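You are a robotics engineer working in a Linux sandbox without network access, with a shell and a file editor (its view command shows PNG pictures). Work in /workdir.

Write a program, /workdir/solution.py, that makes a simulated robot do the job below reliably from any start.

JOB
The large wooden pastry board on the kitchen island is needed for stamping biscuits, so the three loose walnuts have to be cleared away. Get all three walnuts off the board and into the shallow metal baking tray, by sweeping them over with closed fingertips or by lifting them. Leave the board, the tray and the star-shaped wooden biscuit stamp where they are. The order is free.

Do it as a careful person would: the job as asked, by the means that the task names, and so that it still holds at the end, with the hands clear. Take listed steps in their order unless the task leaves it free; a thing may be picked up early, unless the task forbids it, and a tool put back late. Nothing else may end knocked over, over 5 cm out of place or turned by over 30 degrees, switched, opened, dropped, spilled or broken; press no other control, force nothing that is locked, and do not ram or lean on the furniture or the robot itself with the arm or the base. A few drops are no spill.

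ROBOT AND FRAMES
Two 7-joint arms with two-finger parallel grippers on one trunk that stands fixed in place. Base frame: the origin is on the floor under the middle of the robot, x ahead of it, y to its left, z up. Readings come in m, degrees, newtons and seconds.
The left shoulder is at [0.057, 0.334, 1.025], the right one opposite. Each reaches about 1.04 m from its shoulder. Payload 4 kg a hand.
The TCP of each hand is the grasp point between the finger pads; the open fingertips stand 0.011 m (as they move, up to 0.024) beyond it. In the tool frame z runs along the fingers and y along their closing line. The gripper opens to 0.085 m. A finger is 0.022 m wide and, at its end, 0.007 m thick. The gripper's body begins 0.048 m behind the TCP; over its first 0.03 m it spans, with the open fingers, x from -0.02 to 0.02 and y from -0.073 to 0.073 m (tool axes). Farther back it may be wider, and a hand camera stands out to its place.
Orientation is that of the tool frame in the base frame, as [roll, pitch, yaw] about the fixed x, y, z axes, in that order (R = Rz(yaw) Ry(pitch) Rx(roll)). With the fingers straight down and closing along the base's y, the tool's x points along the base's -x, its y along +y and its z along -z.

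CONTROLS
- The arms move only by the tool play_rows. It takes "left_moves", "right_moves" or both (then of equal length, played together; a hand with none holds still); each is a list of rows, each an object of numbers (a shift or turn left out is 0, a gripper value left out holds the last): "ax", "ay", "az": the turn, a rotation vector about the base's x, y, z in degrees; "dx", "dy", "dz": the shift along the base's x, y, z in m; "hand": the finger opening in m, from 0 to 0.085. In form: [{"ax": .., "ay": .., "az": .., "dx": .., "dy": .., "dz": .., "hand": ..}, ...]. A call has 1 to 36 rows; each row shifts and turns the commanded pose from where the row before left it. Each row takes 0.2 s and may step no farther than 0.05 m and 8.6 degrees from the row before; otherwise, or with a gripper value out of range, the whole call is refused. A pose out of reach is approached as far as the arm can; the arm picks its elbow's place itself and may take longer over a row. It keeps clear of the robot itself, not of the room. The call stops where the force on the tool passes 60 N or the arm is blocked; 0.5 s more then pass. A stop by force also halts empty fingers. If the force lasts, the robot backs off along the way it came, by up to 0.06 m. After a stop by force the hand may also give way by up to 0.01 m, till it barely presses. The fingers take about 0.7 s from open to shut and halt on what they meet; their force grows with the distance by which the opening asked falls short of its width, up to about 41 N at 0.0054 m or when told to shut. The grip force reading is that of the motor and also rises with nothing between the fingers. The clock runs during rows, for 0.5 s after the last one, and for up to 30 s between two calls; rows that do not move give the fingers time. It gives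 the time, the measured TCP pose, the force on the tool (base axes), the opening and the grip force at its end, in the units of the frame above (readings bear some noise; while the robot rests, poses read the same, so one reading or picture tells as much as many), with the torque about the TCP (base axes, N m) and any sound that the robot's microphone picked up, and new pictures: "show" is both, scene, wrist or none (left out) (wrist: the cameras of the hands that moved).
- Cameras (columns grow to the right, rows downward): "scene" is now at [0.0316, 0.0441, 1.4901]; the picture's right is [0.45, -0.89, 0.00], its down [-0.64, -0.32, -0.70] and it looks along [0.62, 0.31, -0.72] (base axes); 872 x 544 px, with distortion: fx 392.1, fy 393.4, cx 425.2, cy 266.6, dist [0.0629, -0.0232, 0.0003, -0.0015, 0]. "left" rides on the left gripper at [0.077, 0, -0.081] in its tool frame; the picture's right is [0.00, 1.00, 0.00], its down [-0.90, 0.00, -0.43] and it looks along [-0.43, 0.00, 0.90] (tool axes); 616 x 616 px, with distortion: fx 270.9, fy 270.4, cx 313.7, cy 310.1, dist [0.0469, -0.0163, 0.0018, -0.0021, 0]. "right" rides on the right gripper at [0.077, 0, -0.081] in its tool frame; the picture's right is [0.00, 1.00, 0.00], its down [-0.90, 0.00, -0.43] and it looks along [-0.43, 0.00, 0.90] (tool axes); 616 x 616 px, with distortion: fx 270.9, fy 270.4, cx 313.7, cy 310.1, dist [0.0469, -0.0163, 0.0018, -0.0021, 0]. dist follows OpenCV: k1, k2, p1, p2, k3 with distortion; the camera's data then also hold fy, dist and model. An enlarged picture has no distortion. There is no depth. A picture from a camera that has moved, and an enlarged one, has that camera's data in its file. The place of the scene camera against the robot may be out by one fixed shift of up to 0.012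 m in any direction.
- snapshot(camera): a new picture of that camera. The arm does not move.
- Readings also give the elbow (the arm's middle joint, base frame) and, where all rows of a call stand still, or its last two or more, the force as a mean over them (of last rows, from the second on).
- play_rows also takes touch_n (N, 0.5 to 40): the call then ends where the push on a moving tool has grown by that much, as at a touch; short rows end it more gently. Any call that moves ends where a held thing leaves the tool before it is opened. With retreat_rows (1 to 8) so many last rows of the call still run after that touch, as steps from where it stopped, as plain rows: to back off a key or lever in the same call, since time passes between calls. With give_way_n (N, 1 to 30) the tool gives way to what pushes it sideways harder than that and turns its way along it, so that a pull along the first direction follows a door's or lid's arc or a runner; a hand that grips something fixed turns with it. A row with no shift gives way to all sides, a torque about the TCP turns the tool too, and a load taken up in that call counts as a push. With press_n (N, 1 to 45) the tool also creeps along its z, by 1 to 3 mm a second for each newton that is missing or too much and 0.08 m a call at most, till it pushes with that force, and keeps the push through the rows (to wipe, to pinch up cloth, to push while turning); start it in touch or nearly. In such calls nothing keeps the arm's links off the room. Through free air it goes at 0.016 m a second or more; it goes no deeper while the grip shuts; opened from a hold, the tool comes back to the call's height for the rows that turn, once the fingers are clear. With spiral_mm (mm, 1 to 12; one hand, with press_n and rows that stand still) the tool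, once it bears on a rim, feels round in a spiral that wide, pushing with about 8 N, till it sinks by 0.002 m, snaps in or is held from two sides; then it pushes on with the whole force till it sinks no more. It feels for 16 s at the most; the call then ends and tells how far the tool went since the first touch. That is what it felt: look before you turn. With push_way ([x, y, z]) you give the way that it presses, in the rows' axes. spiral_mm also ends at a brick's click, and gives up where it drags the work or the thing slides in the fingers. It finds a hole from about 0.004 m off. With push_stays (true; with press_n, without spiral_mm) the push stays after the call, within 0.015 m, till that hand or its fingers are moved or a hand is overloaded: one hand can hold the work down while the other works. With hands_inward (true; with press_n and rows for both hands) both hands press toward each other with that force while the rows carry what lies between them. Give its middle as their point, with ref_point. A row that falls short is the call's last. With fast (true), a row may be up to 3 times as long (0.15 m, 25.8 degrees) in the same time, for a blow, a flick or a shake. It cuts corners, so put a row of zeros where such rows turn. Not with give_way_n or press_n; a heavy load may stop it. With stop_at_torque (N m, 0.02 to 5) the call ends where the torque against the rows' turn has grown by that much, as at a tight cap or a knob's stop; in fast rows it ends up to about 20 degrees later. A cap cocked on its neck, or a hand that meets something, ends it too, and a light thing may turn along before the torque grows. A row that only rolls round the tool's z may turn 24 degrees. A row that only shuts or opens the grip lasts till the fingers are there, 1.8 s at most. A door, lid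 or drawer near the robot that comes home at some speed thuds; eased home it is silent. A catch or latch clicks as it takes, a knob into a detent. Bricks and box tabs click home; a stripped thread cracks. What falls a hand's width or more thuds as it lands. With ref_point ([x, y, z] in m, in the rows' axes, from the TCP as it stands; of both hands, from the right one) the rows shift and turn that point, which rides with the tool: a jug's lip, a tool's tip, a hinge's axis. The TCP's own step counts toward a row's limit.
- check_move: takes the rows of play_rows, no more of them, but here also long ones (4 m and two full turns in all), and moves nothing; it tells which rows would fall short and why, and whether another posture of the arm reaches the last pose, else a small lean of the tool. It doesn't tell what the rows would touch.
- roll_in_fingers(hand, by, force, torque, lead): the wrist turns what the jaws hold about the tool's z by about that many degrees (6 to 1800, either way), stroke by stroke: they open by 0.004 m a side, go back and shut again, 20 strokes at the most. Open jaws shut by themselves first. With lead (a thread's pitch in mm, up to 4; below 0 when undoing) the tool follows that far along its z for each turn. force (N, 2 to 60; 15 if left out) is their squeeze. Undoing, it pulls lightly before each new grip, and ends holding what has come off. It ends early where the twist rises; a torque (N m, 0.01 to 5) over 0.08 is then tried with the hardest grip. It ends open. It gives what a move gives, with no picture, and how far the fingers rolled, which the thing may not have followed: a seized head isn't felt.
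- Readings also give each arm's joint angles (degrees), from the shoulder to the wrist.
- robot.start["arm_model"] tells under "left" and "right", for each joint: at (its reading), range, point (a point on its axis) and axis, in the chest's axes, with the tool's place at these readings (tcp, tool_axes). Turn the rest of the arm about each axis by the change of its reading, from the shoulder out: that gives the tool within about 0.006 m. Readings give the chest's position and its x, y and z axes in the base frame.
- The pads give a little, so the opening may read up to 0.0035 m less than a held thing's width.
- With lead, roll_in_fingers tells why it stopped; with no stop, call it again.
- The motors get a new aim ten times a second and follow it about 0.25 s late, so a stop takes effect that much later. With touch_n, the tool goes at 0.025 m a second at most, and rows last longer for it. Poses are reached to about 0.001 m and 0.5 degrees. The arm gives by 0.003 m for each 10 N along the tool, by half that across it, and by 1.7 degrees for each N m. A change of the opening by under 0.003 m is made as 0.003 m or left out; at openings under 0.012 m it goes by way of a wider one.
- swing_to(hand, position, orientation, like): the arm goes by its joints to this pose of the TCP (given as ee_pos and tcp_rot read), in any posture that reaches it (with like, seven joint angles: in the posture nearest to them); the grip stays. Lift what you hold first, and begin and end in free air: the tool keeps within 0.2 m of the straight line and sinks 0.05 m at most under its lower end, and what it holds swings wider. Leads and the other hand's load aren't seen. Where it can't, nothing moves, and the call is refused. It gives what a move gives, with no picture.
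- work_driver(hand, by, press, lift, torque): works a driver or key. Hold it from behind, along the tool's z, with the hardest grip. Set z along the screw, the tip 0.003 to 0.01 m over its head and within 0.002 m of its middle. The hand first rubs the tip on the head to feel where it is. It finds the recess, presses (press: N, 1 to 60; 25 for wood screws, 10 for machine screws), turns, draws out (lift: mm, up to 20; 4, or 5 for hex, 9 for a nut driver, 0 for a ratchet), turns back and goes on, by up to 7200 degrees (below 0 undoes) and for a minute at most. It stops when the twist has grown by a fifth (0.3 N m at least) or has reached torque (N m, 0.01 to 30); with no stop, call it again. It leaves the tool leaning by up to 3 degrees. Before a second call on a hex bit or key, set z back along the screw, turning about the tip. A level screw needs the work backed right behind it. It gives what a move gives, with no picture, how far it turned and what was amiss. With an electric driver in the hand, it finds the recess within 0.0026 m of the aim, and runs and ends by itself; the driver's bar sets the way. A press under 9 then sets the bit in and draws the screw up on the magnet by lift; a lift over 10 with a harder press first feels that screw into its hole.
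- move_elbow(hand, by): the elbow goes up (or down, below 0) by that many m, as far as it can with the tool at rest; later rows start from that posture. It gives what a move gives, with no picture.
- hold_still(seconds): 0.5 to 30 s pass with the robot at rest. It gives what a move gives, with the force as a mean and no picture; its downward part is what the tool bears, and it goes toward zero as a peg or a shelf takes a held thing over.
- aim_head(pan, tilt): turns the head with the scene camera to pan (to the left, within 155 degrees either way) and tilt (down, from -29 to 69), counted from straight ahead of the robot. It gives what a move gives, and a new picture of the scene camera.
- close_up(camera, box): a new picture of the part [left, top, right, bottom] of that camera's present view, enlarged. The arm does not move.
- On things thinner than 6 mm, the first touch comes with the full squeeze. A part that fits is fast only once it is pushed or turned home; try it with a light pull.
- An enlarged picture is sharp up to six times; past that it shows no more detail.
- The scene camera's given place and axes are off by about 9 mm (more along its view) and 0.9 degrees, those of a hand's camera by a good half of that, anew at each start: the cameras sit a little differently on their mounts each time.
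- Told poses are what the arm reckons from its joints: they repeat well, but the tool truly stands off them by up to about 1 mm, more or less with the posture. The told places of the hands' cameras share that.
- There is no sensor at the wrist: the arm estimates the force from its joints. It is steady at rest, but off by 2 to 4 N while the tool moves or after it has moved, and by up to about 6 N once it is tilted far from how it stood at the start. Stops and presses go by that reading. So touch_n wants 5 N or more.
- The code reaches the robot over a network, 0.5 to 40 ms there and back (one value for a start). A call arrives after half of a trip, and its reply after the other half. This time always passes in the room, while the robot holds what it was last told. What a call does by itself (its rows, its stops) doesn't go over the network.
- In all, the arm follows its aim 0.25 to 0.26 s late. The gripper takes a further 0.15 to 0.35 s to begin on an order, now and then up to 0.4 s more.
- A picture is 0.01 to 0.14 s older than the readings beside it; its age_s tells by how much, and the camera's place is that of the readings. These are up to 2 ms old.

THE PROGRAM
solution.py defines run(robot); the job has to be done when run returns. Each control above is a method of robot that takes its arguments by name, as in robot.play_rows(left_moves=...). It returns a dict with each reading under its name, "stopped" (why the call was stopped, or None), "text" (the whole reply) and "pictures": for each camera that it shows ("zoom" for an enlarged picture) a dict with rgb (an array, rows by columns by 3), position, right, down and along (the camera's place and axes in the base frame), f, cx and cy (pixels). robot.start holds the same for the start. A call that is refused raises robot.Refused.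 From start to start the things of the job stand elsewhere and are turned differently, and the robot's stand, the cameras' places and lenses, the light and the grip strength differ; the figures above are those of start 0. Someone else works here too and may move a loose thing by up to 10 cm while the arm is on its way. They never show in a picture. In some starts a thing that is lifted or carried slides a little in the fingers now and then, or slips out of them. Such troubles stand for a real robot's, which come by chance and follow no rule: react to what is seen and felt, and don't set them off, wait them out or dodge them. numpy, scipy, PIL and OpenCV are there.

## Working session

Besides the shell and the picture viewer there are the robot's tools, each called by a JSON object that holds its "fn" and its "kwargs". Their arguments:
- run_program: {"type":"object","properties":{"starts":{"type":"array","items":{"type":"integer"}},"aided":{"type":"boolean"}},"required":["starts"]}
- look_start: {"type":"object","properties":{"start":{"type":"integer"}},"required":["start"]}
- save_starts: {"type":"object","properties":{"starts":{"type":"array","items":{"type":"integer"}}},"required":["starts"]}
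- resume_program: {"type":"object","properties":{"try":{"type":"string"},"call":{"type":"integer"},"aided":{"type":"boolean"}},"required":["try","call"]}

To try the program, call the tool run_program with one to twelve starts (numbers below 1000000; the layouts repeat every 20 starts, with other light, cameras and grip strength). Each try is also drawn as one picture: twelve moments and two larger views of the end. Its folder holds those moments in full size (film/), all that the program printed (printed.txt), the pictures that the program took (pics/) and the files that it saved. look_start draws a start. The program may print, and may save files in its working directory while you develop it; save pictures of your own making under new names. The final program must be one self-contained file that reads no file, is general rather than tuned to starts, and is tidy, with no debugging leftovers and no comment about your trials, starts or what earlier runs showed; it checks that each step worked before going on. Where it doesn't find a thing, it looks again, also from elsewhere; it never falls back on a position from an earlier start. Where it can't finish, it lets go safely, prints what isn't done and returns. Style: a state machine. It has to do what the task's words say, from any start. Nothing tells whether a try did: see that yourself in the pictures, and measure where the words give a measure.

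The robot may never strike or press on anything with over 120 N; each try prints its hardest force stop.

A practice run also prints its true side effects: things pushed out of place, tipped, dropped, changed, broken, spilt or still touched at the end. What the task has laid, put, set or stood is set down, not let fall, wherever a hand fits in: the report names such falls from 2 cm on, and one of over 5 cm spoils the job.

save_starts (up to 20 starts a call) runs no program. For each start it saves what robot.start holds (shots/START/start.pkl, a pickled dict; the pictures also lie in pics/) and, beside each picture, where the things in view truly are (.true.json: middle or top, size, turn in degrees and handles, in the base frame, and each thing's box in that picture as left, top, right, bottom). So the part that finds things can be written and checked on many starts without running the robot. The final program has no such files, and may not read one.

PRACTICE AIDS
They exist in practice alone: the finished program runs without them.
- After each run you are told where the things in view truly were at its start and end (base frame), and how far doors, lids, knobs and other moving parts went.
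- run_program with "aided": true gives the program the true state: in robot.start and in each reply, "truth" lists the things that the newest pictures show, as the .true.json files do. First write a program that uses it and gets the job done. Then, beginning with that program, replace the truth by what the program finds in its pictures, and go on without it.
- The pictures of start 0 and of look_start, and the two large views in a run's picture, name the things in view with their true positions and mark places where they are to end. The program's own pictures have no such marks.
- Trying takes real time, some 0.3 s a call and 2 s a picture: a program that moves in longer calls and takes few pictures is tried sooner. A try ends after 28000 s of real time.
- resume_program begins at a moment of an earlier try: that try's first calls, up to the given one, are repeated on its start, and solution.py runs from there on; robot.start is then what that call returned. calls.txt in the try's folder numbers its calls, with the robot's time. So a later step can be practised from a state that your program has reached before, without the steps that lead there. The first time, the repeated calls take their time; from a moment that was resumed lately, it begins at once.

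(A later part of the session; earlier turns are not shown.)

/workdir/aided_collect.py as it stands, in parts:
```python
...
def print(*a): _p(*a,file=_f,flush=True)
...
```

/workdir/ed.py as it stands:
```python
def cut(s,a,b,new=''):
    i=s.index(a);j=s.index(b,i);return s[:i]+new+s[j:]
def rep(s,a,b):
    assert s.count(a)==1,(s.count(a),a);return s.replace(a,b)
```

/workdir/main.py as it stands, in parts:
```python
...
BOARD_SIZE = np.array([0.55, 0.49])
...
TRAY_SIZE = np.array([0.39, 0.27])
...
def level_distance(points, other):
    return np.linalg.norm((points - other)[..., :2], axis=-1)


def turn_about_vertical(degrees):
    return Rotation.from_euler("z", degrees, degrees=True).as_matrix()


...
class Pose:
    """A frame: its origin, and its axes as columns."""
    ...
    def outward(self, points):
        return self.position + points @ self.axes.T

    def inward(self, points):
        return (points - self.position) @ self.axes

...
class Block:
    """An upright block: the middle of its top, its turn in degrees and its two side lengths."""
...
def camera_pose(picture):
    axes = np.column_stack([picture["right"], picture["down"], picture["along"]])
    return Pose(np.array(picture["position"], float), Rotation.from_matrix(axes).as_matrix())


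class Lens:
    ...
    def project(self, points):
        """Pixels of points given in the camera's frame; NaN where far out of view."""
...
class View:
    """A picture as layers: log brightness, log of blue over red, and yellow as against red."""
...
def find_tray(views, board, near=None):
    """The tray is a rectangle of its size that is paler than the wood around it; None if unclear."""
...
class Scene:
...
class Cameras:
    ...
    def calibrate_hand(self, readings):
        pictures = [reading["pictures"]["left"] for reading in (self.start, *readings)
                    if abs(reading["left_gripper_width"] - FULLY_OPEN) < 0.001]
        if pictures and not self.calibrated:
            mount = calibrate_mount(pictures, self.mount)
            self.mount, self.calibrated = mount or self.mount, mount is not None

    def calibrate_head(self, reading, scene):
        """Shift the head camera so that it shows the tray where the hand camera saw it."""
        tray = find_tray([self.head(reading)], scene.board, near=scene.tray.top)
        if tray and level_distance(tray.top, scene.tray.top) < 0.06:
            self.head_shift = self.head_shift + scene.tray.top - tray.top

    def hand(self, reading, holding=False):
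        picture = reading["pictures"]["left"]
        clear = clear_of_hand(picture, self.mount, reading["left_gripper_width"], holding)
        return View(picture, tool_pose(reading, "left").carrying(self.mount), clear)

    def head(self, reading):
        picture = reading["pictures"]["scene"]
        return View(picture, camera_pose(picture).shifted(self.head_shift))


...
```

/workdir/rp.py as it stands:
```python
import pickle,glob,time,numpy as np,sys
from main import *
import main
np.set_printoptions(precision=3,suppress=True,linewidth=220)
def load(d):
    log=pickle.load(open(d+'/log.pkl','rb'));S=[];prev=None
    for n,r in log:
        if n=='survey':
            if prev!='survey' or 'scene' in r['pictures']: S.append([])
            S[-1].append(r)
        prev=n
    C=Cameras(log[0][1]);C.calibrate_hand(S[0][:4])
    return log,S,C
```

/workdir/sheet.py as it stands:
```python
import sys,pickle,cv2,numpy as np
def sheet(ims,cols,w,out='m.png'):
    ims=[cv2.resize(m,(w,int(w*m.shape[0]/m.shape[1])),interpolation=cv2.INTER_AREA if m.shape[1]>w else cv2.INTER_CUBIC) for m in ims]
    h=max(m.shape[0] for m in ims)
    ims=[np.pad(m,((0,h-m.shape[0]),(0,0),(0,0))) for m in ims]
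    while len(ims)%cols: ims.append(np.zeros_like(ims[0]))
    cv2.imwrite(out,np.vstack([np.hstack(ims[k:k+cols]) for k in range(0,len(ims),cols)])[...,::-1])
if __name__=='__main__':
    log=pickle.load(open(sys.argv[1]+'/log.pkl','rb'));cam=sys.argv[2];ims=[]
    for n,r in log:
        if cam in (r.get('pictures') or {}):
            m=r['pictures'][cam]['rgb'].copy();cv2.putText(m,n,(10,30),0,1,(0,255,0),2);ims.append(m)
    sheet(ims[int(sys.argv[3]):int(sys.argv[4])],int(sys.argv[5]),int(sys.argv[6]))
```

View /workdir/m.png

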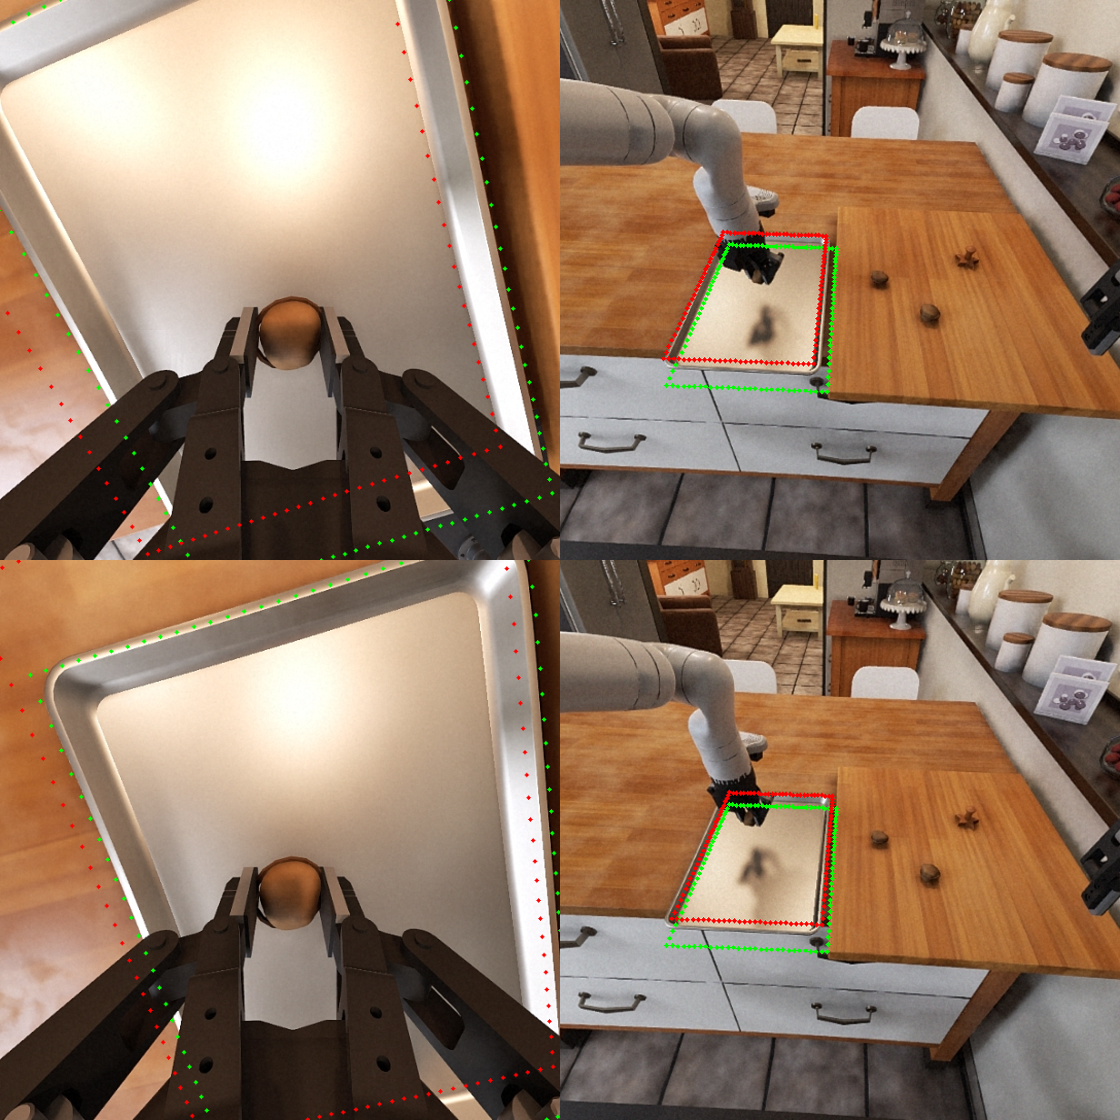

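```bash
cd /workdir && python - <<'E'
from ed import *
s=open('main.py').read()
s=rep(s,"if tray and level_distance(tray.top, scene.tray.top) < 0.06:","if tray and level_distance(tray.top, scene.tray.top) < 0.12:")
open('main.py','w').write(s)
E
cat > t2.py <<'E'
from rp import *
import re
ob=main.place_block
last=[]
def pb(*a,**k):
    r=ob(*a,**k);last[:]=[r[0]];return r
main.place_block=pb
for d in sorted(sum([glob.glob(a) for a in sys.argv[1:]],[])):
    log,S,C=load(d)
    C.calibrate_hand(S[0])
    T=re.findall(r'board \[([^\]]*)\] (\S+) tray \[([^\]]*)\] (\S+)',open(d+'/trace.txt').read())
    f=lambda s:np.array(list(map(float,s.split())))
    k=-1;cal=[];chk=[]
    for n,r in log:
        if n=='survey' and 'scene' in r['pictures']:
            k+=1
            if k>2: break
            b=Block(f(T[k][0]),float(T[k][1]),BOARD_SIZE);t=Block(f(T[k][2]),float(T[k][3]),TRAY_SIZE)
            C.calibrate_head(r,Scene(b,t,None,[],True));cal.append('%.2f/%2.0f'%(last[0],1e3*np.linalg.norm(C.head_shift)))
        if n=='carry' and 'scene' in (r.get('pictures') or {}):
            x=find_tray([C.hand(r,True),C.head(r)],b,near=t.top);chk.append('%.2f/%2.0f'%(last[0],1e3*level_distance(x.top,t.top) if x else -1))
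    print(d[5:],'cal',*cal,' check',*chk,flush=True)
E
(python t2.py 'runs/009_*' 'runs/014_*' 'runs/006_start20[0-5]' > o1.txt &  python t2.py 'runs/010_*' 'runs/006_start20[6-9]' 'runs/006_start21[07]' > o2.txt; wait); cat o1.txt o2.txt
```

```text
006_start200 cal 0.74/20 0.74/20 0.74/23  check 0.67/ 0 0.74/ 0 0.70/ 0
006_start202 cal 0.80/ 4 0.81/ 0 0.79/ 4  check 0.72/ 0 0.75/ 0 0.76/ 0
006_start203 cal 0.78/ 6 0.77/ 6 0.76/ 6  check 0.68/ 0 0.68/ 0 0.73/ 0
006_start204 cal 0.80/ 4 0.80/ 6 0.80/ 6  check 0.74/ 0 0.71/ 0 0.77/ 0
006_start205 cal 0.74/37 0.76/37 0.75/37  check 0.64/ 0 0.70/ 4 0.71/ 0
009_start401 cal 0.74/ 9 0.66/14 0.70/14  check 0.75/ 0 0.68/ 0 0.70/ 0
009_start402 cal 0.75/24 0.75/20 0.75/24  check 0.70/ 0 0.74/ 0 0.72/ 0
009_start405 cal 0.83/ 9 0.83/ 9 0.81/ 8  check 0.73/ 0 0.76/ 0 0.75/ 4
009_start411 cal 0.47/22 0.51/22 0.48/22  check 0.50/ 0 0.59/ 4 0.51/ 0
009_start412 cal 0.68/31 0.69/31 0.68/31  check 0.67/ 0 0.71/ 0 0.69/ 0
009_start413 cal 0.56/11 0.58/11 0.58/11  check 0.60/ 0 0.64/ 0 0.61/ 0
009_start414 cal 0.64/28 0.65/28 0.64/28  check 0.72/ 0 0.70/ 0 0.67/ 0
009_start415 cal 0.76/18 0.78/18 0.75/20  check 0.72/ 0 0.74/ 0 0.72/ 0
009_start416 cal 0.78/23 0.79/23 0.78/23  check 0.72/ 0 0.75/ 0 0.74/ 0
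009_start417 cal 0.84/ 6 0.86/ 9 0.84/11  check 0.82/ 0 0.81/ 0 0.81/ 0
009_start418 cal 0.73/ 9 0.79/ 9 0.79/ 9  check 0.67/ 0 0.74/ 0 0.75/ 0
009_start419 cal 0.65/22 0.66/22 0.65/22  check 0.63/ 0 0.60/ 0 0.65/ 0
014_start1369 cal 0.37/63 0.40/59 0.40/63  check 0.39/ 0 0.39/ 0 0.38/ 0 0.39/ 0
006_start206 cal 0.76/20 0.78/20 0.77/20  check 0.69/ 0 0.73/ 0 0.70/ 0
006_start207 cal 0.54/14 0.55/16 0.55/16  check 0.45/ 4 0.52/ 0 0.50/ 0
006_start208 cal 0.74/29 0.75/29 0.74/32  check 0.70/ 4 0.77/ 0 0.72/ 0
006_start209 cal 0.52/24 0.53/24 0.52/24  check 0.47/ 4 0.47/ 0 0.48/ 0
006_start210 cal 0.55/ 4 0.54/ 6 0.54/ 4  check 0.45/ 0 0.50/ 4 0.51/ 4
006_start217 cal 0.79/13 0.77/13 0.79/13  check 0.78/ 0 0.76/ 0 0.78/ 0
010_start10523 cal 0.78/25 0.79/25 0.79/25  check 0.71/ 0 0.74/ 0 0.70/ 0
010_start123451 cal 0.79/ 9 0.79/ 9 0.78/ 9  check 0.68/ 0 0.72/ 0 0.74/ 0
010_start250012 cal 0.59/32 0.60/32 0.58/32  check 0.60/ 4 0.64/ 4 0.62/ 0
010_start33369 cal 0.47/23 0.49/23 0.50/20  check 0.43/ 0 0.45/ 4 0.44/ 4
010_start4094 cal 0.59/14 0.60/14 0.58/14  check 0.65/ 4 0.65/ 4 0.61/ 0
010_start5546 cal 0.76/34 0.77/38 0.73/34  check 0.70/ 4 0.73/ 4 0.73/ 0
010_start640028 cal 0.73/18 0.73/22 0.73/18  check 0.68/ 0 0.70/ 0 0.70/ 0
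010_start73104 cal 0.67/11 0.63/11 0.63/11  check 0.65/ 0 0.68/ 0 0.58/ 0
010_start777770 cal 0.61/22 0.62/22 0.61/22  check 0.54/ 0 0.57/ 0 0.57/ 0
010_start864213 cal 0.42/27 0.44/27 0.43/27  check 0.46/ 0 0.44/ 6 0.47/ 4
010_start91287 cal 0.45/49 0.47/49 0.47/49  check 0.39/ 0 0.43/ 0 0.41/ 0
010_start999995 cal 0.61/14 0.59/14 0.59/14  check 0.63/ 0 0.62/ 0 0.60/ 0
```

```bash
cd /workdir && cp main.py solution.py && python -c "import solution" && md5sum solution.py && grep -c "" solution.py && grep -nE "pickle|open\(|_hook|truth" solution.py
```

```text
102cf785eb1c7d33e92823304a4aed58  solution.py
895
```

{"fn": "run_program", "kwargs": {"starts": [14410,2451,362492,47533,5574,68615,7656,818697,9738,20779]}}

```text
start 14410: the program ran to its end; ended at 150 s after 49 calls; force stops 0; side effects: none; picture: runs/015_start14410/film.png
truly, at the start (base frame, m): walnut middle [0.503, -0.065, 0.979], turned -90.0 degrees; baking tray middle [0.611, 0.197, 0.944], turned 173.0 degrees; walnut middle [0.633, -0.085, 0.978], turned -90.0 degrees; walnut middle [0.543, -0.175, 0.978], turned -90.0 degrees; pastry board middle [0.653, -0.235, 0.949], turned -90.0 degrees; glass trivet middle [0.339, -0.57, 1.191], turned -80.0 degrees; sugar pot middle [0.339, -0.57, 1.139], turned -85.0 degrees; star biscuit stamp middle [0.713, -0.288, 0.988], turned -90.0 degrees
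truly, at the end (base frame, m): walnut middle [0.677, 0.159, 0.955], turned -62.0 degrees; baking tray middle [0.611, 0.197, 0.944], turned 173.0 degrees; walnut middle [0.608, 0.199, 0.954], turned -65.0 degrees; walnut middle [0.677, 0.24, 0.954], turned -54.0 degrees; sugar pot middle [0.339, -0.57, 1.139], turned -85.0 degrees; pastry board middle [0.653, -0.235, 0.949], turned -90.0 degrees; star biscuit stamp middle [0.713, -0.288, 0.988], turned -90.0 degrees
truly, parts that move: island upper right drawer slides from 0 (shut) to 440 (open) mm: 0 at the start, 0 to 0 on the way, 0 at the end
Done: all three walnuts lie in the tray.

start 2451: the program ran to its end; ended at 156 s after 49 calls; force stops 0; side effects: none; picture: runs/015_start2451/film.png
truly, at the start (base frame, m): walnut middle [0.553, -0.015, 0.979], turned -90.0 degrees; baking tray middle [0.684, 0.299, 0.944], turned 177.0 degrees; walnut middle [0.683, -0.035, 0.978], turned -90.0 degrees; walnut middle [0.593, -0.125, 0.978], turned -90.0 degrees; glass trivet middle [0.389, -0.52, 1.191], turned -80.0 degrees; sugar pot middle [0.389, -0.52, 1.139], turned -85.0 degrees; pastry board middle [0.703, -0.185, 0.949], turned -90.0 degrees
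truly, at the end (base frame, m): walnut middle [0.749, 0.26, 0.955], turned -61.0 degrees; baking tray middle [0.684, 0.299, 0.944], turned 177.0 degrees; walnut middle [0.679, 0.3, 0.954], turned -62.0 degrees; walnut middle [0.739, 0.36, 0.954], turned -44.0 degrees; glass trivet middle [0.389, -0.52, 1.191], turned -80.0 degrees; sugar pot middle [0.389, -0.52, 1.139], turned -85.0 degrees; pastry board middle [0.703, -0.185, 0.949], turned -90.0 degrees; star biscuit stamp middle [0.763, -0.238, 0.988], turned -90.0 degrees
truly, parts that move: island upper right drawer slides from 0 (shut) to 440 (open) mm: 0 at the start, 0 to 0 on the way, 0 at the end; island upper left drawer slides from 0 (shut) to 440 (open) mm: 0 at the start, 0 to 0 on the way, 0 at the end
Done: all three walnuts lie in the tray.

start 362492: the program ran to its end; ended at 152 s after 49 calls; force stops 0; side effects: none; picture: runs/015_start362492/film.png
truly, at the start (base frame, m): walnut middle [0.596, -0.065, 0.979], turned -90.0 degrees; baking tray middle [0.711, 0.211, 0.944], turned -166.0 degrees; walnut middle [0.726, -0.085, 0.978], turned -90.0 degrees; walnut middle [0.636, -0.175, 0.978], turned -90.0 degrees
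truly, at the end (base frame, m): walnut middle [0.706, 0.209, 0.955], turned -62.0 degrees; baking tray middle [0.711, 0.211, 0.944], turned -166.0 degrees; walnut middle [0.767, 0.258, 0.954], turned -64.0 degrees; walnut middle [0.768, 0.158, 0.954], turned -60.0 degrees; sugar pot middle [0.289, -0.57, 1.139], turned -85.0 degrees; pastry board middle [0.746, -0.235, 0.949], turned -90.0 degrees; biscuit barrel middle [0.531, -0.605, 1.172], turned -145.0 degrees
truly, parts that move: island upper right drawer slides from 0 (shut) to 440 (open) mm: 0 at the start, 0 to 0 on the way, 0 at the end
Done: all three walnuts lie in the tray.

start 47533: the program ran to its end; ended at 154 s after 49 calls; force stops 0; side effects: none; picture: runs/015_start47533/film.png
truly, at the start (base frame, m): walnut middle [0.575, -0.016, 0.979], turned -90.0 degrees; baking tray middle [0.661, 0.308, 0.944], turned -81.0 degrees; walnut middle [0.705, -0.036, 0.978], turned -90.0 degrees; walnut middle [0.615, -0.126, 0.978], turned -90.0 degrees; pastry board middle [0.725, -0.186, 0.949], turned -90.0 degrees
truly, at the end (base frame, m): walnut middle [0.659, 0.307, 0.955], turned -57.0 degrees; baking tray middle [0.661, 0.308, 0.944], turned -81.0 degrees; walnut middle [0.719, 0.257, 0.954], turned -67.0 degrees; walnut middle [0.664, 0.387, 0.954], turned -43.0 degrees; glass trivet middle [0.339, -0.57, 1.191], turned -80.0 degrees; sugar pot middle [0.339, -0.57, 1.139], turned -85.0 degrees; pastry board middle [0.725, -0.186, 0.949], turned -90.0 degrees; star biscuit stamp middle [0.785, -0.239, 0.988], turned -90.0 degrees
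truly, parts that move: island upper right drawer slides from 0 (shut) to 440 (open) mm: 0 at the start, 0 to 0 on the way, 0 at the end; island upper left drawer slides from 0 (shut) to 440 (open) mm: 0 at the start, 0 to 0 on the way, 0 at the end
Done: all three walnuts lie in the tray.

start 5574: the program ran to its end; ended at 155 s after 49 calls; force stops 0; side effects: none; picture: runs/015_start5574/film.png
truly, at the start (base frame, m): walnut middle [0.655, -0.065, 0.979], turned -90.0 degrees; baking tray middle [0.766, 0.184, 0.944], turned -177.0 degrees; walnut middle [0.785, -0.085, 0.978], turned -90.0 degrees; walnut middle [0.695, -0.175, 0.978], turned -90.0 degrees; biscuit barrel middle [0.581, -0.605, 1.172], turned -145.0 degrees; biscuit barrel lid middle [0.581, -0.605, 1.28], turned -43.0 degrees
truly, at the end (base frame, m): walnut middle [0.762, 0.184, 0.955], turned -68.0 degrees; baking tray middle [0.766, 0.184, 0.944], turned -177.0 degrees; walnut middle [0.825, 0.233, 0.954], turned -64.0 degrees; walnut middle [0.835, 0.155, 0.954], turned -59.0 degrees; glass trivet middle [0.339, -0.57, 1.191], turned -80.0 degrees; sugar pot middle [0.339, -0.57, 1.139], turned -85.0 degrees
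truly, parts that move: island upper right drawer slides from 0 (shut) to 440 (open) mm: 0 at the start, 0 to 0 on the way, 0 at the end
Done: all three walnuts lie in the tray.

start 68615: the program ran to its end; ended at 154 s after 49 calls; force stops 0; side effects: none; picture: runs/015_start68615/film.png
truly, at the start (base frame, m): walnut middle [0.624, -0.115, 0.979], turned -90.0 degrees; baking tray middle [0.729, 0.11, 0.944], turned 0.0 degrees; walnut middle [0.754, -0.135, 0.978], turned -90.0 degrees; walnut middle [0.664, -0.225, 0.978], turned -90.0 degrees
truly, at the end (base frame, m): walnut middle [0.732, 0.11, 0.955], turned -66.0 degrees; baking tray middle [0.729, 0.11, 0.944], turned 0.0 degrees; walnut middle [0.777, 0.182, 0.954], turned -60.0 degrees; walnut middle [0.774, 0.043, 0.954], turned -69.0 degrees; sugar pot middle [0.339, -0.62, 1.139], turned -85.0 degrees
truly, parts that move: island upper right drawer slides from 0 (shut) to 440 (open) mm: 0 at the start, 0 to 0 on the way, 0 at the end
Done: all three walnuts lie in the tray.

start 7656: the program ran to its end; ended at 159 s after 53 calls; force stops 0; side effects: none; picture: runs/015_start7656/film.png
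truly, at the start (base frame, m): walnut middle [0.525, -0.002, 0.979], turned -90.0 degrees; baking tray middle [0.648, 0.3, 0.944], turned 8.0 degrees; walnut middle [0.655, -0.022, 0.978], turned -90.0 degrees; walnut middle [0.565, -0.112, 0.978], turned -90.0 degrees; pastry board middle [0.675, -0.172, 0.949], turned -90.0 degrees; star biscuit stamp middle [0.735, -0.225, 0.988], turned -90.0 degrees
truly, at the end (base frame, m): walnut middle [0.684, 0.301, 0.955], turned -55.0 degrees; baking tray middle [0.648, 0.3, 0.944], turned 8.0 degrees; walnut middle [0.624, 0.3, 0.954], turned -61.0 degrees; walnut middle [0.728, 0.37, 0.954], turned -43.0 degrees; sugar pot middle [0.289, -0.57, 1.139], turned -85.0 degrees; pastry board middle [0.675, -0.172, 0.949], turned -90.0 degrees; star biscuit stamp middle [0.735, -0.225, 0.988], turned -90.0 degrees; biscuit barrel lid middle [0.531, -0.605, 1.28], turned -43.0 degrees; biscuit barrel middle [0.531, -0.605, 1.172], turned -145.0 degrees
truly, parts that move: island upper right drawer slides from 0 (shut) to 440 (open) mm: 0 at the start, 0 to 0 on the way, 0 at the end; island upper left drawer slides from 0 (shut) to 440 (open) mm: 0 at the start, 0 to 0 on the way, 0 at the end
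Setback: the tray is not where it was seen.
Setback: the tray is not where it was seen.
Done: all three walnuts lie in the tray.

start 818697: the program ran to its end; ended at 155 s after 49 calls; force stops 0; side effects: none; picture: runs/015_start818697/film.png
truly, at the start (base frame, m): walnut middle [0.647, -0.065, 0.979], turned -90.0 degrees; baking tray middle [0.706, 0.256, 0.944], turned -36.0 degrees; walnut middle [0.777, -0.085, 0.978], turned -90.0 degrees; walnut middle [0.687, -0.175, 0.978], turned -90.0 degrees; glass trivet middle [0.339, -0.57, 1.191], turned -80.0 degrees; sugar pot middle [0.339, -0.57, 1.139], turned -85.0 degrees
truly, at the end (base frame, m): walnut middle [0.703, 0.257, 0.955], turned -61.0 degrees; baking tray middle [0.706, 0.256, 0.944], turned -36.0 degrees; walnut middle [0.703, 0.177, 0.954], turned -69.0 degrees; walnut middle [0.783, 0.257, 0.954], turned -53.0 degrees; sugar pot middle [0.339, -0.57, 1.139], turned -85.0 degrees
truly, parts that move: island upper right drawer slides from 0 (shut) to 440 (open) mm: 0 at the start, 0 to 0 on the way, 0 at the end; island upper left drawer slides from 0 (shut) to 440 (open) mm: 0 at the start, 0 to 0 on the way, 0 at the end
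Done: all three walnuts lie in the tray.

start 9738: the program ran to its end; ended at 152 s after 49 calls; force stops 0; side effects: none; picture: runs/015_start9738/film.png
truly, at the start (base frame, m): walnut middle [0.575, -0.012, 0.979], turned -90.0 degrees; baking tray middle [0.636, 0.29, 0.944], turned 0.0 degrees; walnut middle [0.705, -0.032, 0.978], turned -90.0 degrees; walnut middle [0.615, -0.122, 0.978], turned -90.0 degrees
truly, at the end (base frame, m): walnut middle [0.63, 0.291, 0.955], turned -60.0 degrees; baking tray middle [0.636, 0.29, 0.944], turned 0.0 degrees; walnut middle [0.711, 0.291, 0.954], turned -64.0 degrees; walnut middle [0.67, 0.221, 0.954], turned -57.0 degrees; glass trivet middle [0.339, -0.57, 1.191], turned -80.0 degrees; sugar pot middle [0.339, -0.57, 1.139], turned -85.0 degrees; pastry board middle [0.725, -0.182, 0.949], turned -90.0 degrees; star biscuit stamp middle [0.785, -0.235, 0.988], turned -90.0 degrees
truly, parts that move: island upper right drawer slides from 0 (shut) to 440 (open) mm: 0 at the start, 0 to 0 on the way, 0 at the end; island upper left drawer slides from 0 (shut) to 440 (open) mm: 0 at the start, 0 to 0 on the way, 0 at the end
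Done: all three walnuts lie in the tray.

start 20779: the program ran to its end; ended at 153 s after 49 calls; force stops 0; side effects: none; picture: runs/015_start20779/film.png
truly, at the start (base frame, m): walnut middle [0.525, 0.1, 0.979], turned -90.0 degrees; baking tray middle [0.596, 0.387, 0.944], turned 160.0 degrees; walnut middle [0.655, 0.08, 0.978], turned -90.0 degrees; walnut middle [0.565, -0.01, 0.978], turned -90.0 degrees; pastry board middle [0.675, -0.07, 0.949], turned -90.0 degrees; star biscuit stamp middle [0.735, -0.123, 0.988], turned -90.0 degrees
truly, at the end (base frame, m): walnut middle [0.593, 0.388, 0.955], turned -56.0 degrees; baking tray middle [0.596, 0.387, 0.944], turned 160.0 degrees; walnut middle [0.656, 0.338, 0.954], turned -66.0 degrees; walnut middle [0.658, 0.428, 0.954], turned -37.0 degrees; glass trivet middle [0.289, -0.57, 1.191], turned -80.0 degrees; sugar pot middle [0.289, -0.57, 1.139], turned -85.0 degrees; pastry board middle [0.675, -0.07, 0.949], turned -90.0 degrees; star biscuit stamp middle [0.735, -0.123, 0.988], turned -90.0 degrees; biscuit barrel lid middle [0.531, -0.605, 1.28], turned -43.0 degrees; biscuit barrel middle [0.531, -0.605, 1.172], turned -145.0 degrees
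truly, parts that move: island upper right drawer slides from 0 (shut) to 440 (open) mm: 0 at the start, 0 to 0 on the way, 0 at the end; island upper left drawer slides from 0 (shut) to 440 (open) mm: 0 at the start, 0 to 0 on the way, 0 at the end
Done: all three walnuts lie in the tray.
```

{"fn": "run_program", "kwargs": {"starts": [3820,45861,6902,177943,8984,29025,431066,52107,6148,703189]}}

```text
start 3820: the program ran to its end; ended at 152 s after 49 calls; force stops 0; side effects: none; picture: runs/016_start3820/film.png
truly, at the start (base frame, m): walnut middle [0.575, 0.034, 0.979], turned -90.0 degrees; baking tray middle [0.68, 0.259, 0.944], turned 0.0 degrees; walnut middle [0.705, 0.014, 0.978], turned -90.0 degrees; walnut middle [0.615, -0.076, 0.978], turned -90.0 degrees; pastry board middle [0.725, -0.136, 0.949], turned -90.0 degrees
truly, at the end (base frame, m): walnut middle [0.733, 0.199, 0.955], turned -70.0 degrees; baking tray middle [0.68, 0.259, 0.944], turned 0.0 degrees; walnut middle [0.68, 0.26, 0.954], turned -56.0 degrees; walnut middle [0.738, 0.32, 0.954], turned -52.0 degrees; sugar pot middle [0.339, -0.62, 1.139], turned -85.0 degrees; pastry board middle [0.725, -0.136, 0.949], turned -90.0 degrees; star biscuit stamp middle [0.785, -0.189, 0.988], turned -90.0 degrees
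truly, parts that move: island upper right drawer slides from 0 (shut) to 440 (open) mm: 0 at the start, 0 to 0 on the way, 0 at the end; island upper left drawer slides from 0 (shut) to 440 (open) mm: 0 at the start, 0 to 0 on the way, 0 at the end
Done: all three walnuts lie in the tray.

start 45861: the program ran to its end; ended at 154 s after 49 calls; force stops 0; side effects: none; picture: runs/016_start45861/film.png
truly, at the start (base frame, m): walnut middle [0.627, -0.115, 0.979], turned -90.0 degrees; baking tray middle [0.694, 0.211, 0.944], turned 119.0 degrees; walnut middle [0.757, -0.135, 0.978], turned -90.0 degrees; walnut middle [0.667, -0.225, 0.978], turned -90.0 degrees; pastry board middle [0.777, -0.285, 0.949], turned -90.0 degrees; sugar pot middle [0.339, -0.62, 1.139], turned -85.0 degrees; glass trivet middle [0.339, -0.62, 1.191], turned -80.0 degrees
truly, at the end (base frame, m): walnut middle [0.69, 0.216, 0.955], turned -60.0 degrees; baking tray middle [0.694, 0.211, 0.944], turned 119.0 degrees; walnut middle [0.722, 0.142, 0.954], turned -68.0 degrees; walnut middle [0.772, 0.216, 0.954], turned -56.0 degrees; sugar pot middle [0.339, -0.62, 1.139], turned -85.0 degrees
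truly, parts that move: island upper right drawer slides from 0 (shut) to 440 (open) mm: 0 at the start, 0 to 0 on the way, 0 at the end; island upper left drawer slides from 0 (shut) to 440 (open) mm: 0 at the start, 0 to 0 on the way, 0 at the end
Done: all three walnuts lie in the tray.

start 6902: the program ran to its end; ended at 155 s after 49 calls; force stops 0; side effects: none; picture: runs/016_start6902/film.png
truly, at the start (base frame, m): walnut middle [0.625, 0.01, 0.979], turned -90.0 degrees; baking tray middle [0.73, 0.235, 0.944], turned 0.0 degrees; walnut middle [0.755, -0.01, 0.978], turned -90.0 degrees; walnut middle [0.665, -0.1, 0.978], turned -90.0 degrees; pastry board middle [0.775, -0.16, 0.949], turned -90.0 degrees
truly, at the end (base frame, m): walnut middle [0.732, 0.236, 0.955], turned -68.0 degrees; baking tray middle [0.73, 0.235, 0.944], turned 0.0 degrees; walnut middle [0.772, 0.166, 0.954], turned -77.0 degrees; walnut middle [0.79, 0.296, 0.954], turned -53.0 degrees; sugar pot middle [0.389, -0.57, 1.139], turned -85.0 degrees; pastry board middle [0.775, -0.16, 0.949], turned -90.0 degrees
truly, parts that move: island upper right drawer slides from 0 (shut) to 440 (open) mm: 0 at the start, 0 to 0 on the way, 0 at the end; island upper left drawer slides from 0 (shut) to 440 (open) mm: 0 at the start, 0 to 0 on the way, 0 at the end
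Done: all three walnuts lie in the tray.

start 177943: the program ran to its end; ended at 153 s after 49 calls; force stops 0; side effects: none; picture: runs/016_start177943/film.png
truly, at the start (base frame, m): walnut middle [0.575, 0.082, 0.979], turned -90.0 degrees; baking tray middle [0.64, 0.335, 0.944], turned -3.0 degrees; walnut middle [0.705, 0.062, 0.978], turned -90.0 degrees; walnut middle [0.615, -0.028, 0.978], turned -90.0 degrees; pastry board middle [0.725, -0.088, 0.949], turned -90.0 degrees
truly, at the end (base frame, m): walnut middle [0.636, 0.336, 0.955], turned -63.0 degrees; baking tray middle [0.64, 0.335, 0.944], turned -3.0 degrees; walnut middle [0.717, 0.326, 0.954], turned -67.0 degrees; walnut middle [0.666, 0.265, 0.954], turned -60.0 degrees; glass trivet middle [0.339, -0.57, 1.191], turned -80.0 degrees; sugar pot middle [0.339, -0.57, 1.139], turned -85.0 degrees; pastry board middle [0.725, -0.088, 0.949], turned -90.0 degrees; star biscuit stamp middle [0.785, -0.141, 0.988], turned -90.0 degrees
truly, parts that move: island upper right drawer slides from 0 (shut) to 440 (open) mm: 0 at the start, 0 to 0 on the way, 0 at the end; island upper left drawer slides from 0 (shut) to 440 (open) mm: 0 at the start, 0 to 0 on the way, 0 at the end
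Done: all three walnuts lie in the tray.

start 8984: the program ran to its end; ended at 153 s after 49 calls; force stops 0; side effects: none; picture: runs/016_start8984/film.png
truly, at the start (base frame, m): walnut middle [0.575, 0.056, 0.979], turned -90.0 degrees; baking tray middle [0.669, 0.396, 0.944], turned 154.0 degrees; walnut middle [0.705, 0.036, 0.978], turned -90.0 degrees; walnut middle [0.615, -0.054, 0.978], turned -90.0 degrees; pastry board middle [0.725, -0.114, 0.949], turned -90.0 degrees
truly, at the end (base frame, m): walnut middle [0.668, 0.396, 0.955], turned -55.0 degrees; baking tray middle [0.669, 0.396, 0.944], turned 154.0 degrees; walnut middle [0.678, 0.316, 0.954], turned -66.0 degrees; walnut middle [0.745, 0.416, 0.954], turned -42.0 degrees; sugar pot middle [0.339, -0.62, 1.139], turned -85.0 degrees; pastry board middle [0.725, -0.114, 0.949], turned -90.0 degrees; star biscuit stamp middle [0.785, -0.167, 0.988], turned -90.0 degrees
truly, parts that move: island upper right drawer slides from 0 (shut) to 440 (open) mm: 0 at the start, 0 to 0 on the way, 0 at the end; island upper left drawer slides from 0 (shut) to 440 (open) mm: 0 at the start, 0 to 0 on the way, 0 at the end
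Done: all three walnuts lie in the tray.

start 29025: the program ran to its end; ended at 155 s after 49 calls; force stops 0; side effects: none; picture: runs/016_start29025/film.png
truly, at the start (base frame, m): walnut middle [0.625, 0.015, 0.979], turned -90.0 degrees; baking tray middle [0.713, 0.305, 0.944], turned -7.0 degrees; walnut middle [0.755, -0.005, 0.978], turned -90.0 degrees; walnut middle [0.665, -0.095, 0.978], turned -90.0 degrees
truly, at the end (base frame, m): walnut middle [0.712, 0.305, 0.955], turned -62.0 degrees; baking tray middle [0.713, 0.305, 0.944], turned -7.0 degrees; walnut middle [0.782, 0.265, 0.954], turned -68.0 degrees; walnut middle [0.781, 0.349, 0.954], turned -48.0 degrees; sugar pot middle [0.389, -0.57, 1.139], turned -85.0 degrees; pastry board middle [0.775, -0.155, 0.949], turned -90.0 degrees
truly, parts that move: island upper right drawer slides from 0 (shut) to 440 (open) mm: 0 at the start, 0 to 0 on the way, 0 at the end; island upper left drawer slides from 0 (shut) to 440 (open) mm: 0 at the start, 0 to 0 on the way, 0 at the end
Done: all three walnuts lie in the tray.

start 431066: the program ran to its end; ended at 153 s after 49 calls; force stops 0; side effects: none; picture: runs/016_start431066/film.png
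truly, at the start (base frame, m): walnut middle [0.575, -0.015, 0.979], turned -90.0 degrees; baking tray middle [0.689, 0.31, 0.944], turned -14.0 degrees; walnut middle [0.705, -0.035, 0.978], turned -90.0 degrees; walnut middle [0.615, -0.125, 0.978], turned -90.0 degrees
truly, at the end (base frame, m): walnut middle [0.69, 0.311, 0.955], turned -57.0 degrees; baking tray middle [0.689, 0.31, 0.944], turned -14.0 degrees; walnut middle [0.761, 0.351, 0.954], turned -59.0 degrees; walnut middle [0.761, 0.272, 0.954], turned -53.0 degrees; sugar pot middle [0.339, -0.62, 1.139], turned -85.0 degrees; pastry board middle [0.725, -0.185, 0.949], turned -90.0 degrees; star biscuit stamp middle [0.785, -0.238, 0.988], turned -90.0 degrees
truly, parts that move: island upper right drawer slides from 0 (shut) to 440 (open) mm: 0 at the start, 0 to 0 on the way, 0 at the end; island upper left drawer slides from 0 (shut) to 440 (open) mm: 0 at the start, 0 to 0 on the way, 0 at the end
Done: all three walnuts lie in the tray.

start 52107: the program ran to its end; ended at 149 s after 49 calls; force stops 0; side effects: none; picture: runs/016_start52107/film.png
truly, at the start (base frame, m): walnut middle [0.484, -0.065, 0.979], turned -90.0 degrees; baking tray middle [0.55, 0.228, 0.944], turned -1.0 degrees; walnut middle [0.614, -0.085, 0.978], turned -90.0 degrees; walnut middle [0.524, -0.175, 0.978], turned -90.0 degrees; pastry board middle [0.634, -0.235, 0.949], turned -90.0 degrees; star biscuit stamp middle [0.694, -0.288, 0.988], turned -90.0 degrees
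truly, at the end (base frame, m): walnut middle [0.546, 0.228, 0.955], turned -59.0 degrees; baking tray middle [0.55, 0.228, 0.944], turned -1.0 degrees; walnut middle [0.628, 0.228, 0.954], turned -63.0 degrees; walnut middle [0.587, 0.158, 0.954], turned -62.0 degrees; sugar pot middle [0.289, -0.57, 1.139], turned -85.0 degrees; pastry board middle [0.634, -0.235, 0.949], turned -90.0 degrees; star biscuit stamp middle [0.694, -0.288, 0.988], turned -90.0 degrees; biscuit barrel lid middle [0.531, -0.605, 1.28], turned -43.0 degrees; biscuit barrel middle [0.531, -0.605, 1.172], turned -145.0 degrees
truly, parts that move: island upper right drawer slides from 0 (shut) to 440 (open) mm: 0 at the start, 0 to 0 on the way, 0 at the end
Done: all three walnuts lie in the tray.

start 6148: the program ran to its end; ended at 154 s after 49 calls; force stops 0; side effects: none; picture: runs/016_start6148/film.png
truly, at the start (base frame, m): walnut middle [0.532, -0.065, 0.979], turned -90.0 degrees; baking tray middle [0.667, 0.265, 0.944], turned 162.0 degrees; walnut middle [0.662, -0.085, 0.978], turned -90.0 degrees; walnut middle [0.572, -0.175, 0.978], turned -90.0 degrees; pastry board middle [0.682, -0.235, 0.949], turned -90.0 degrees
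truly, at the end (base frame, m): walnut middle [0.745, 0.263, 0.955], turned -54.0 degrees; baking tray middle [0.667, 0.265, 0.944], turned 162.0 degrees; walnut middle [0.664, 0.263, 0.954], turned -60.0 degrees; walnut middle [0.683, 0.183, 0.954], turned -60.0 degrees; sugar pot middle [0.339, -0.57, 1.139], turned -85.0 degrees; pastry board middle [0.682, -0.235, 0.949], turned -90.0 degrees; star biscuit stamp middle [0.742, -0.288, 0.988], turned -90.0 degrees
truly, parts that move: island upper right drawer slides from 0 (shut) to 440 (open) mm: 0 at the start, 0 to 0 on the way, 0 at the end; island upper left drawer slides from 0 (shut) to 440 (open) mm: 0 at the start, 0 to 0 on the way, 0 at the end
Done: all three walnuts lie in the tray.

start 703189: the program ran to its end; ended at 149 s after 49 calls; force stops 0; side effects: none; picture: runs/016_start703189/film.png
truly, at the start (base frame, m): walnut middle [0.45, -0.065, 0.979], turned -90.0 degrees; baking tray middle [0.555, 0.16, 0.944], turned 0.0 degrees; walnut middle [0.58, -0.085, 0.978], turned -90.0 degrees; walnut middle [0.49, -0.175, 0.978], turned -90.0 degrees; pastry board middle [0.6, -0.235, 0.949], turned -90.0 degrees; star biscuit stamp middle [0.66, -0.288, 0.988], turned -90.0 degrees
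truly, at the end (base frame, m): walnut middle [0.61, 0.239, 0.955], turned -62.0 degrees; baking tray middle [0.555, 0.16, 0.944], turned 0.0 degrees; walnut middle [0.559, 0.16, 0.954], turned -67.0 degrees; walnut middle [0.62, 0.103, 0.954], turned -65.0 degrees; sugar pot middle [0.289, -0.57, 1.139], turned -85.0 degrees; pastry board middle [0.6, -0.235, 0.949], turned -90.0 degrees; star biscuit stamp middle [0.66, -0.288, 0.988], turned -90.0 degrees; biscuit barrel lid middle [0.531, -0.605, 1.28], turned -43.0 degrees; biscuit barrel middle [0.531, -0.605, 1.172], turned -145.0 degrees
truly, parts that move: island upper right drawer slides from 0 (shut) to 440 (open) mm: 0 at the start, 0 to 0 on the way, 0 at the end
Done: all three walnuts lie in the tray.
```

View /workdir/runs/015_start7656/film.png

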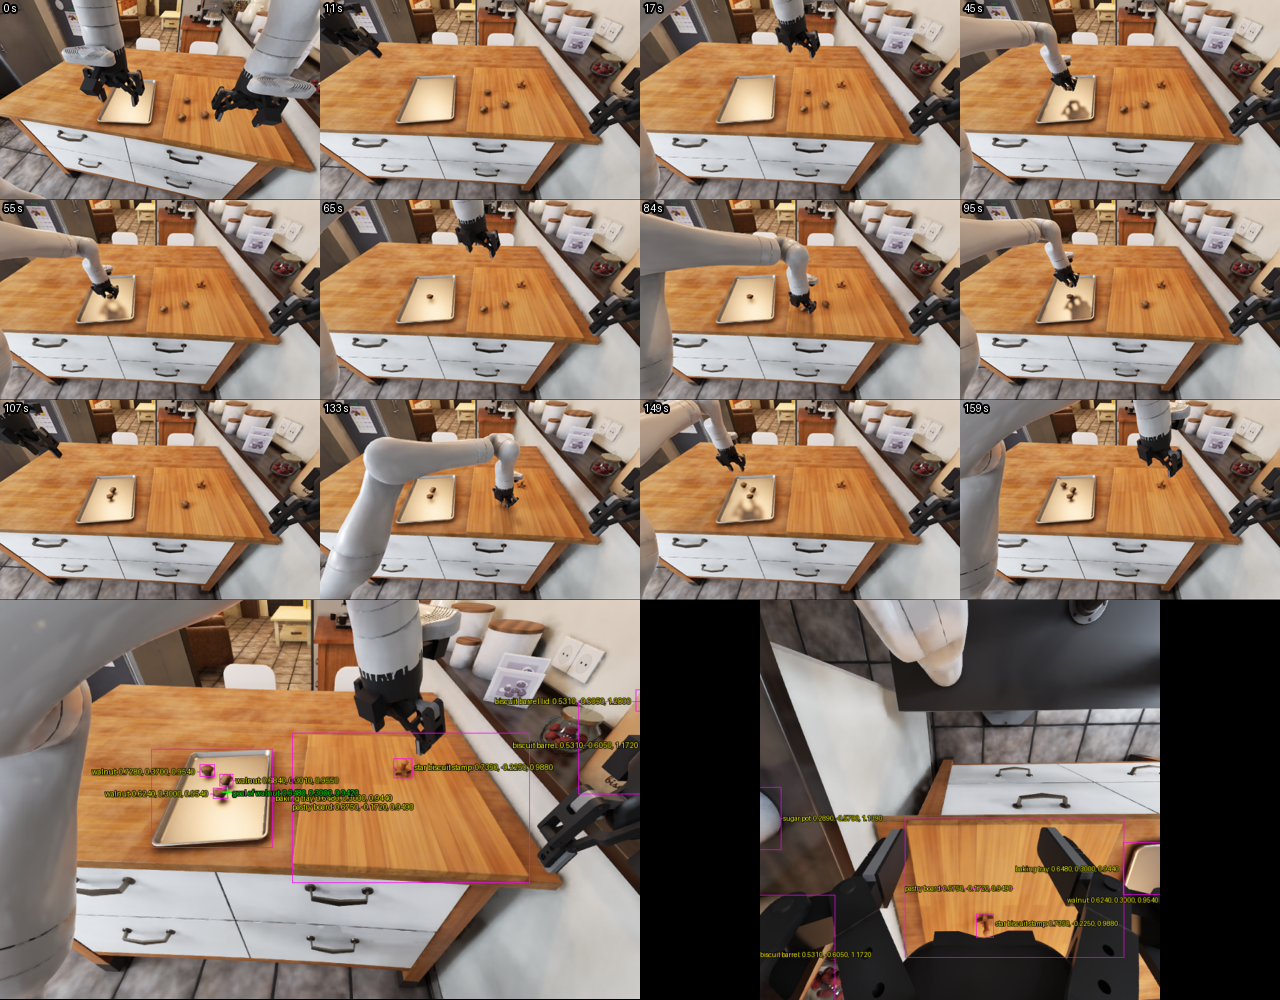

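```bash
cd /workdir && cp main.py final_v3.py && cat > t3.py <<'E'
from main import *
import main,json,glob,sys
from sheet import sheet
np.set_printoptions(precision=3,suppress=True)
d='runs/015_start7656/pics/'
def pic(f):
    p=json.load(open(f+'.json'));p['rgb']=cv2.imread(f+'.png')[...,::-1].copy();return p
ob=main.place_block;last=[]
def pb(*a,**k):
    r=ob(*a,**k);last[:]=[r[0]];return r
main.place_block=pb
board=Block(np.array([.675,-.172,.963]),0,BOARD_SIZE);T=Block(np.array([.648,.3,.953]),8,TRAY_SIZE)
def draw(v,rgb,t,col):
    c=np.array([[-1,-1],[1,-1],[1,1],[-1,1],[-1,-1]])*TRAY_SIZE/2
    P=np.concatenate([np.linspace(a,b,20) for a,b in zip(c[:-1],c[1:])])
    for p in v.lens.project(v.camera.inward(Pose(t.top,turn_about_vertical(t.yaw)).outward(np.c_[P,0*P[:,0]]))):
        if np.isfinite(p).all(): cv2.circle(rgb,tuple(np.round(p).astype(int).tolist()),1,col,-1)
ims=[]
for f in sorted(glob.glob(d+'*_scene.png'))[2:]:
    p=pic(f[:-4]);v=View(p,camera_pose(p));x=find_tray([v],board,near=T.top)
    print(f[-13:],x and (x.top,x.yaw),round(float(last[0]),2))
    m=p['rgb'].copy();draw(v,m,T,(0,255,0))
    if x: draw(v,m,x,(255,0,0))
    m=m[100:400,150:550].copy();cv2.putText(m,f[-13:-10],(5,25),0,.8,(0,255,0),2);ims.append(m)
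sheet(ims,3,420)
E
python t3.py
```

```text
005_scene.png (array([0.678, 0.312, 0.953]), np.float64(6.0)) 0.43
017_scene.png (array([0.654, 0.3  , 0.953]), np.float64(7.5)) 0.39
019_scene.png (array([0.654, 0.3  , 0.953]), np.float64(7.5)) 0.4
025_scene.png (array([0.678, 0.312, 0.953]), np.float64(6.0)) 0.43
037_scene.png (array([0.654, 0.312, 0.953]), np.float64(7.5)) 0.39
039_scene.png (array([0.654, 0.312, 0.953]), np.float64(7.5)) 0.4
045_scene.png (array([0.678, 0.312, 0.953]), np.float64(6.0)) 0.42
057_scene.png (array([0.654, 0.312, 0.953]), np.float64(7.5)) 0.4
063_scene.png (array([0.678, 0.312, 0.953]), np.float64(6.0)) 0.4
```

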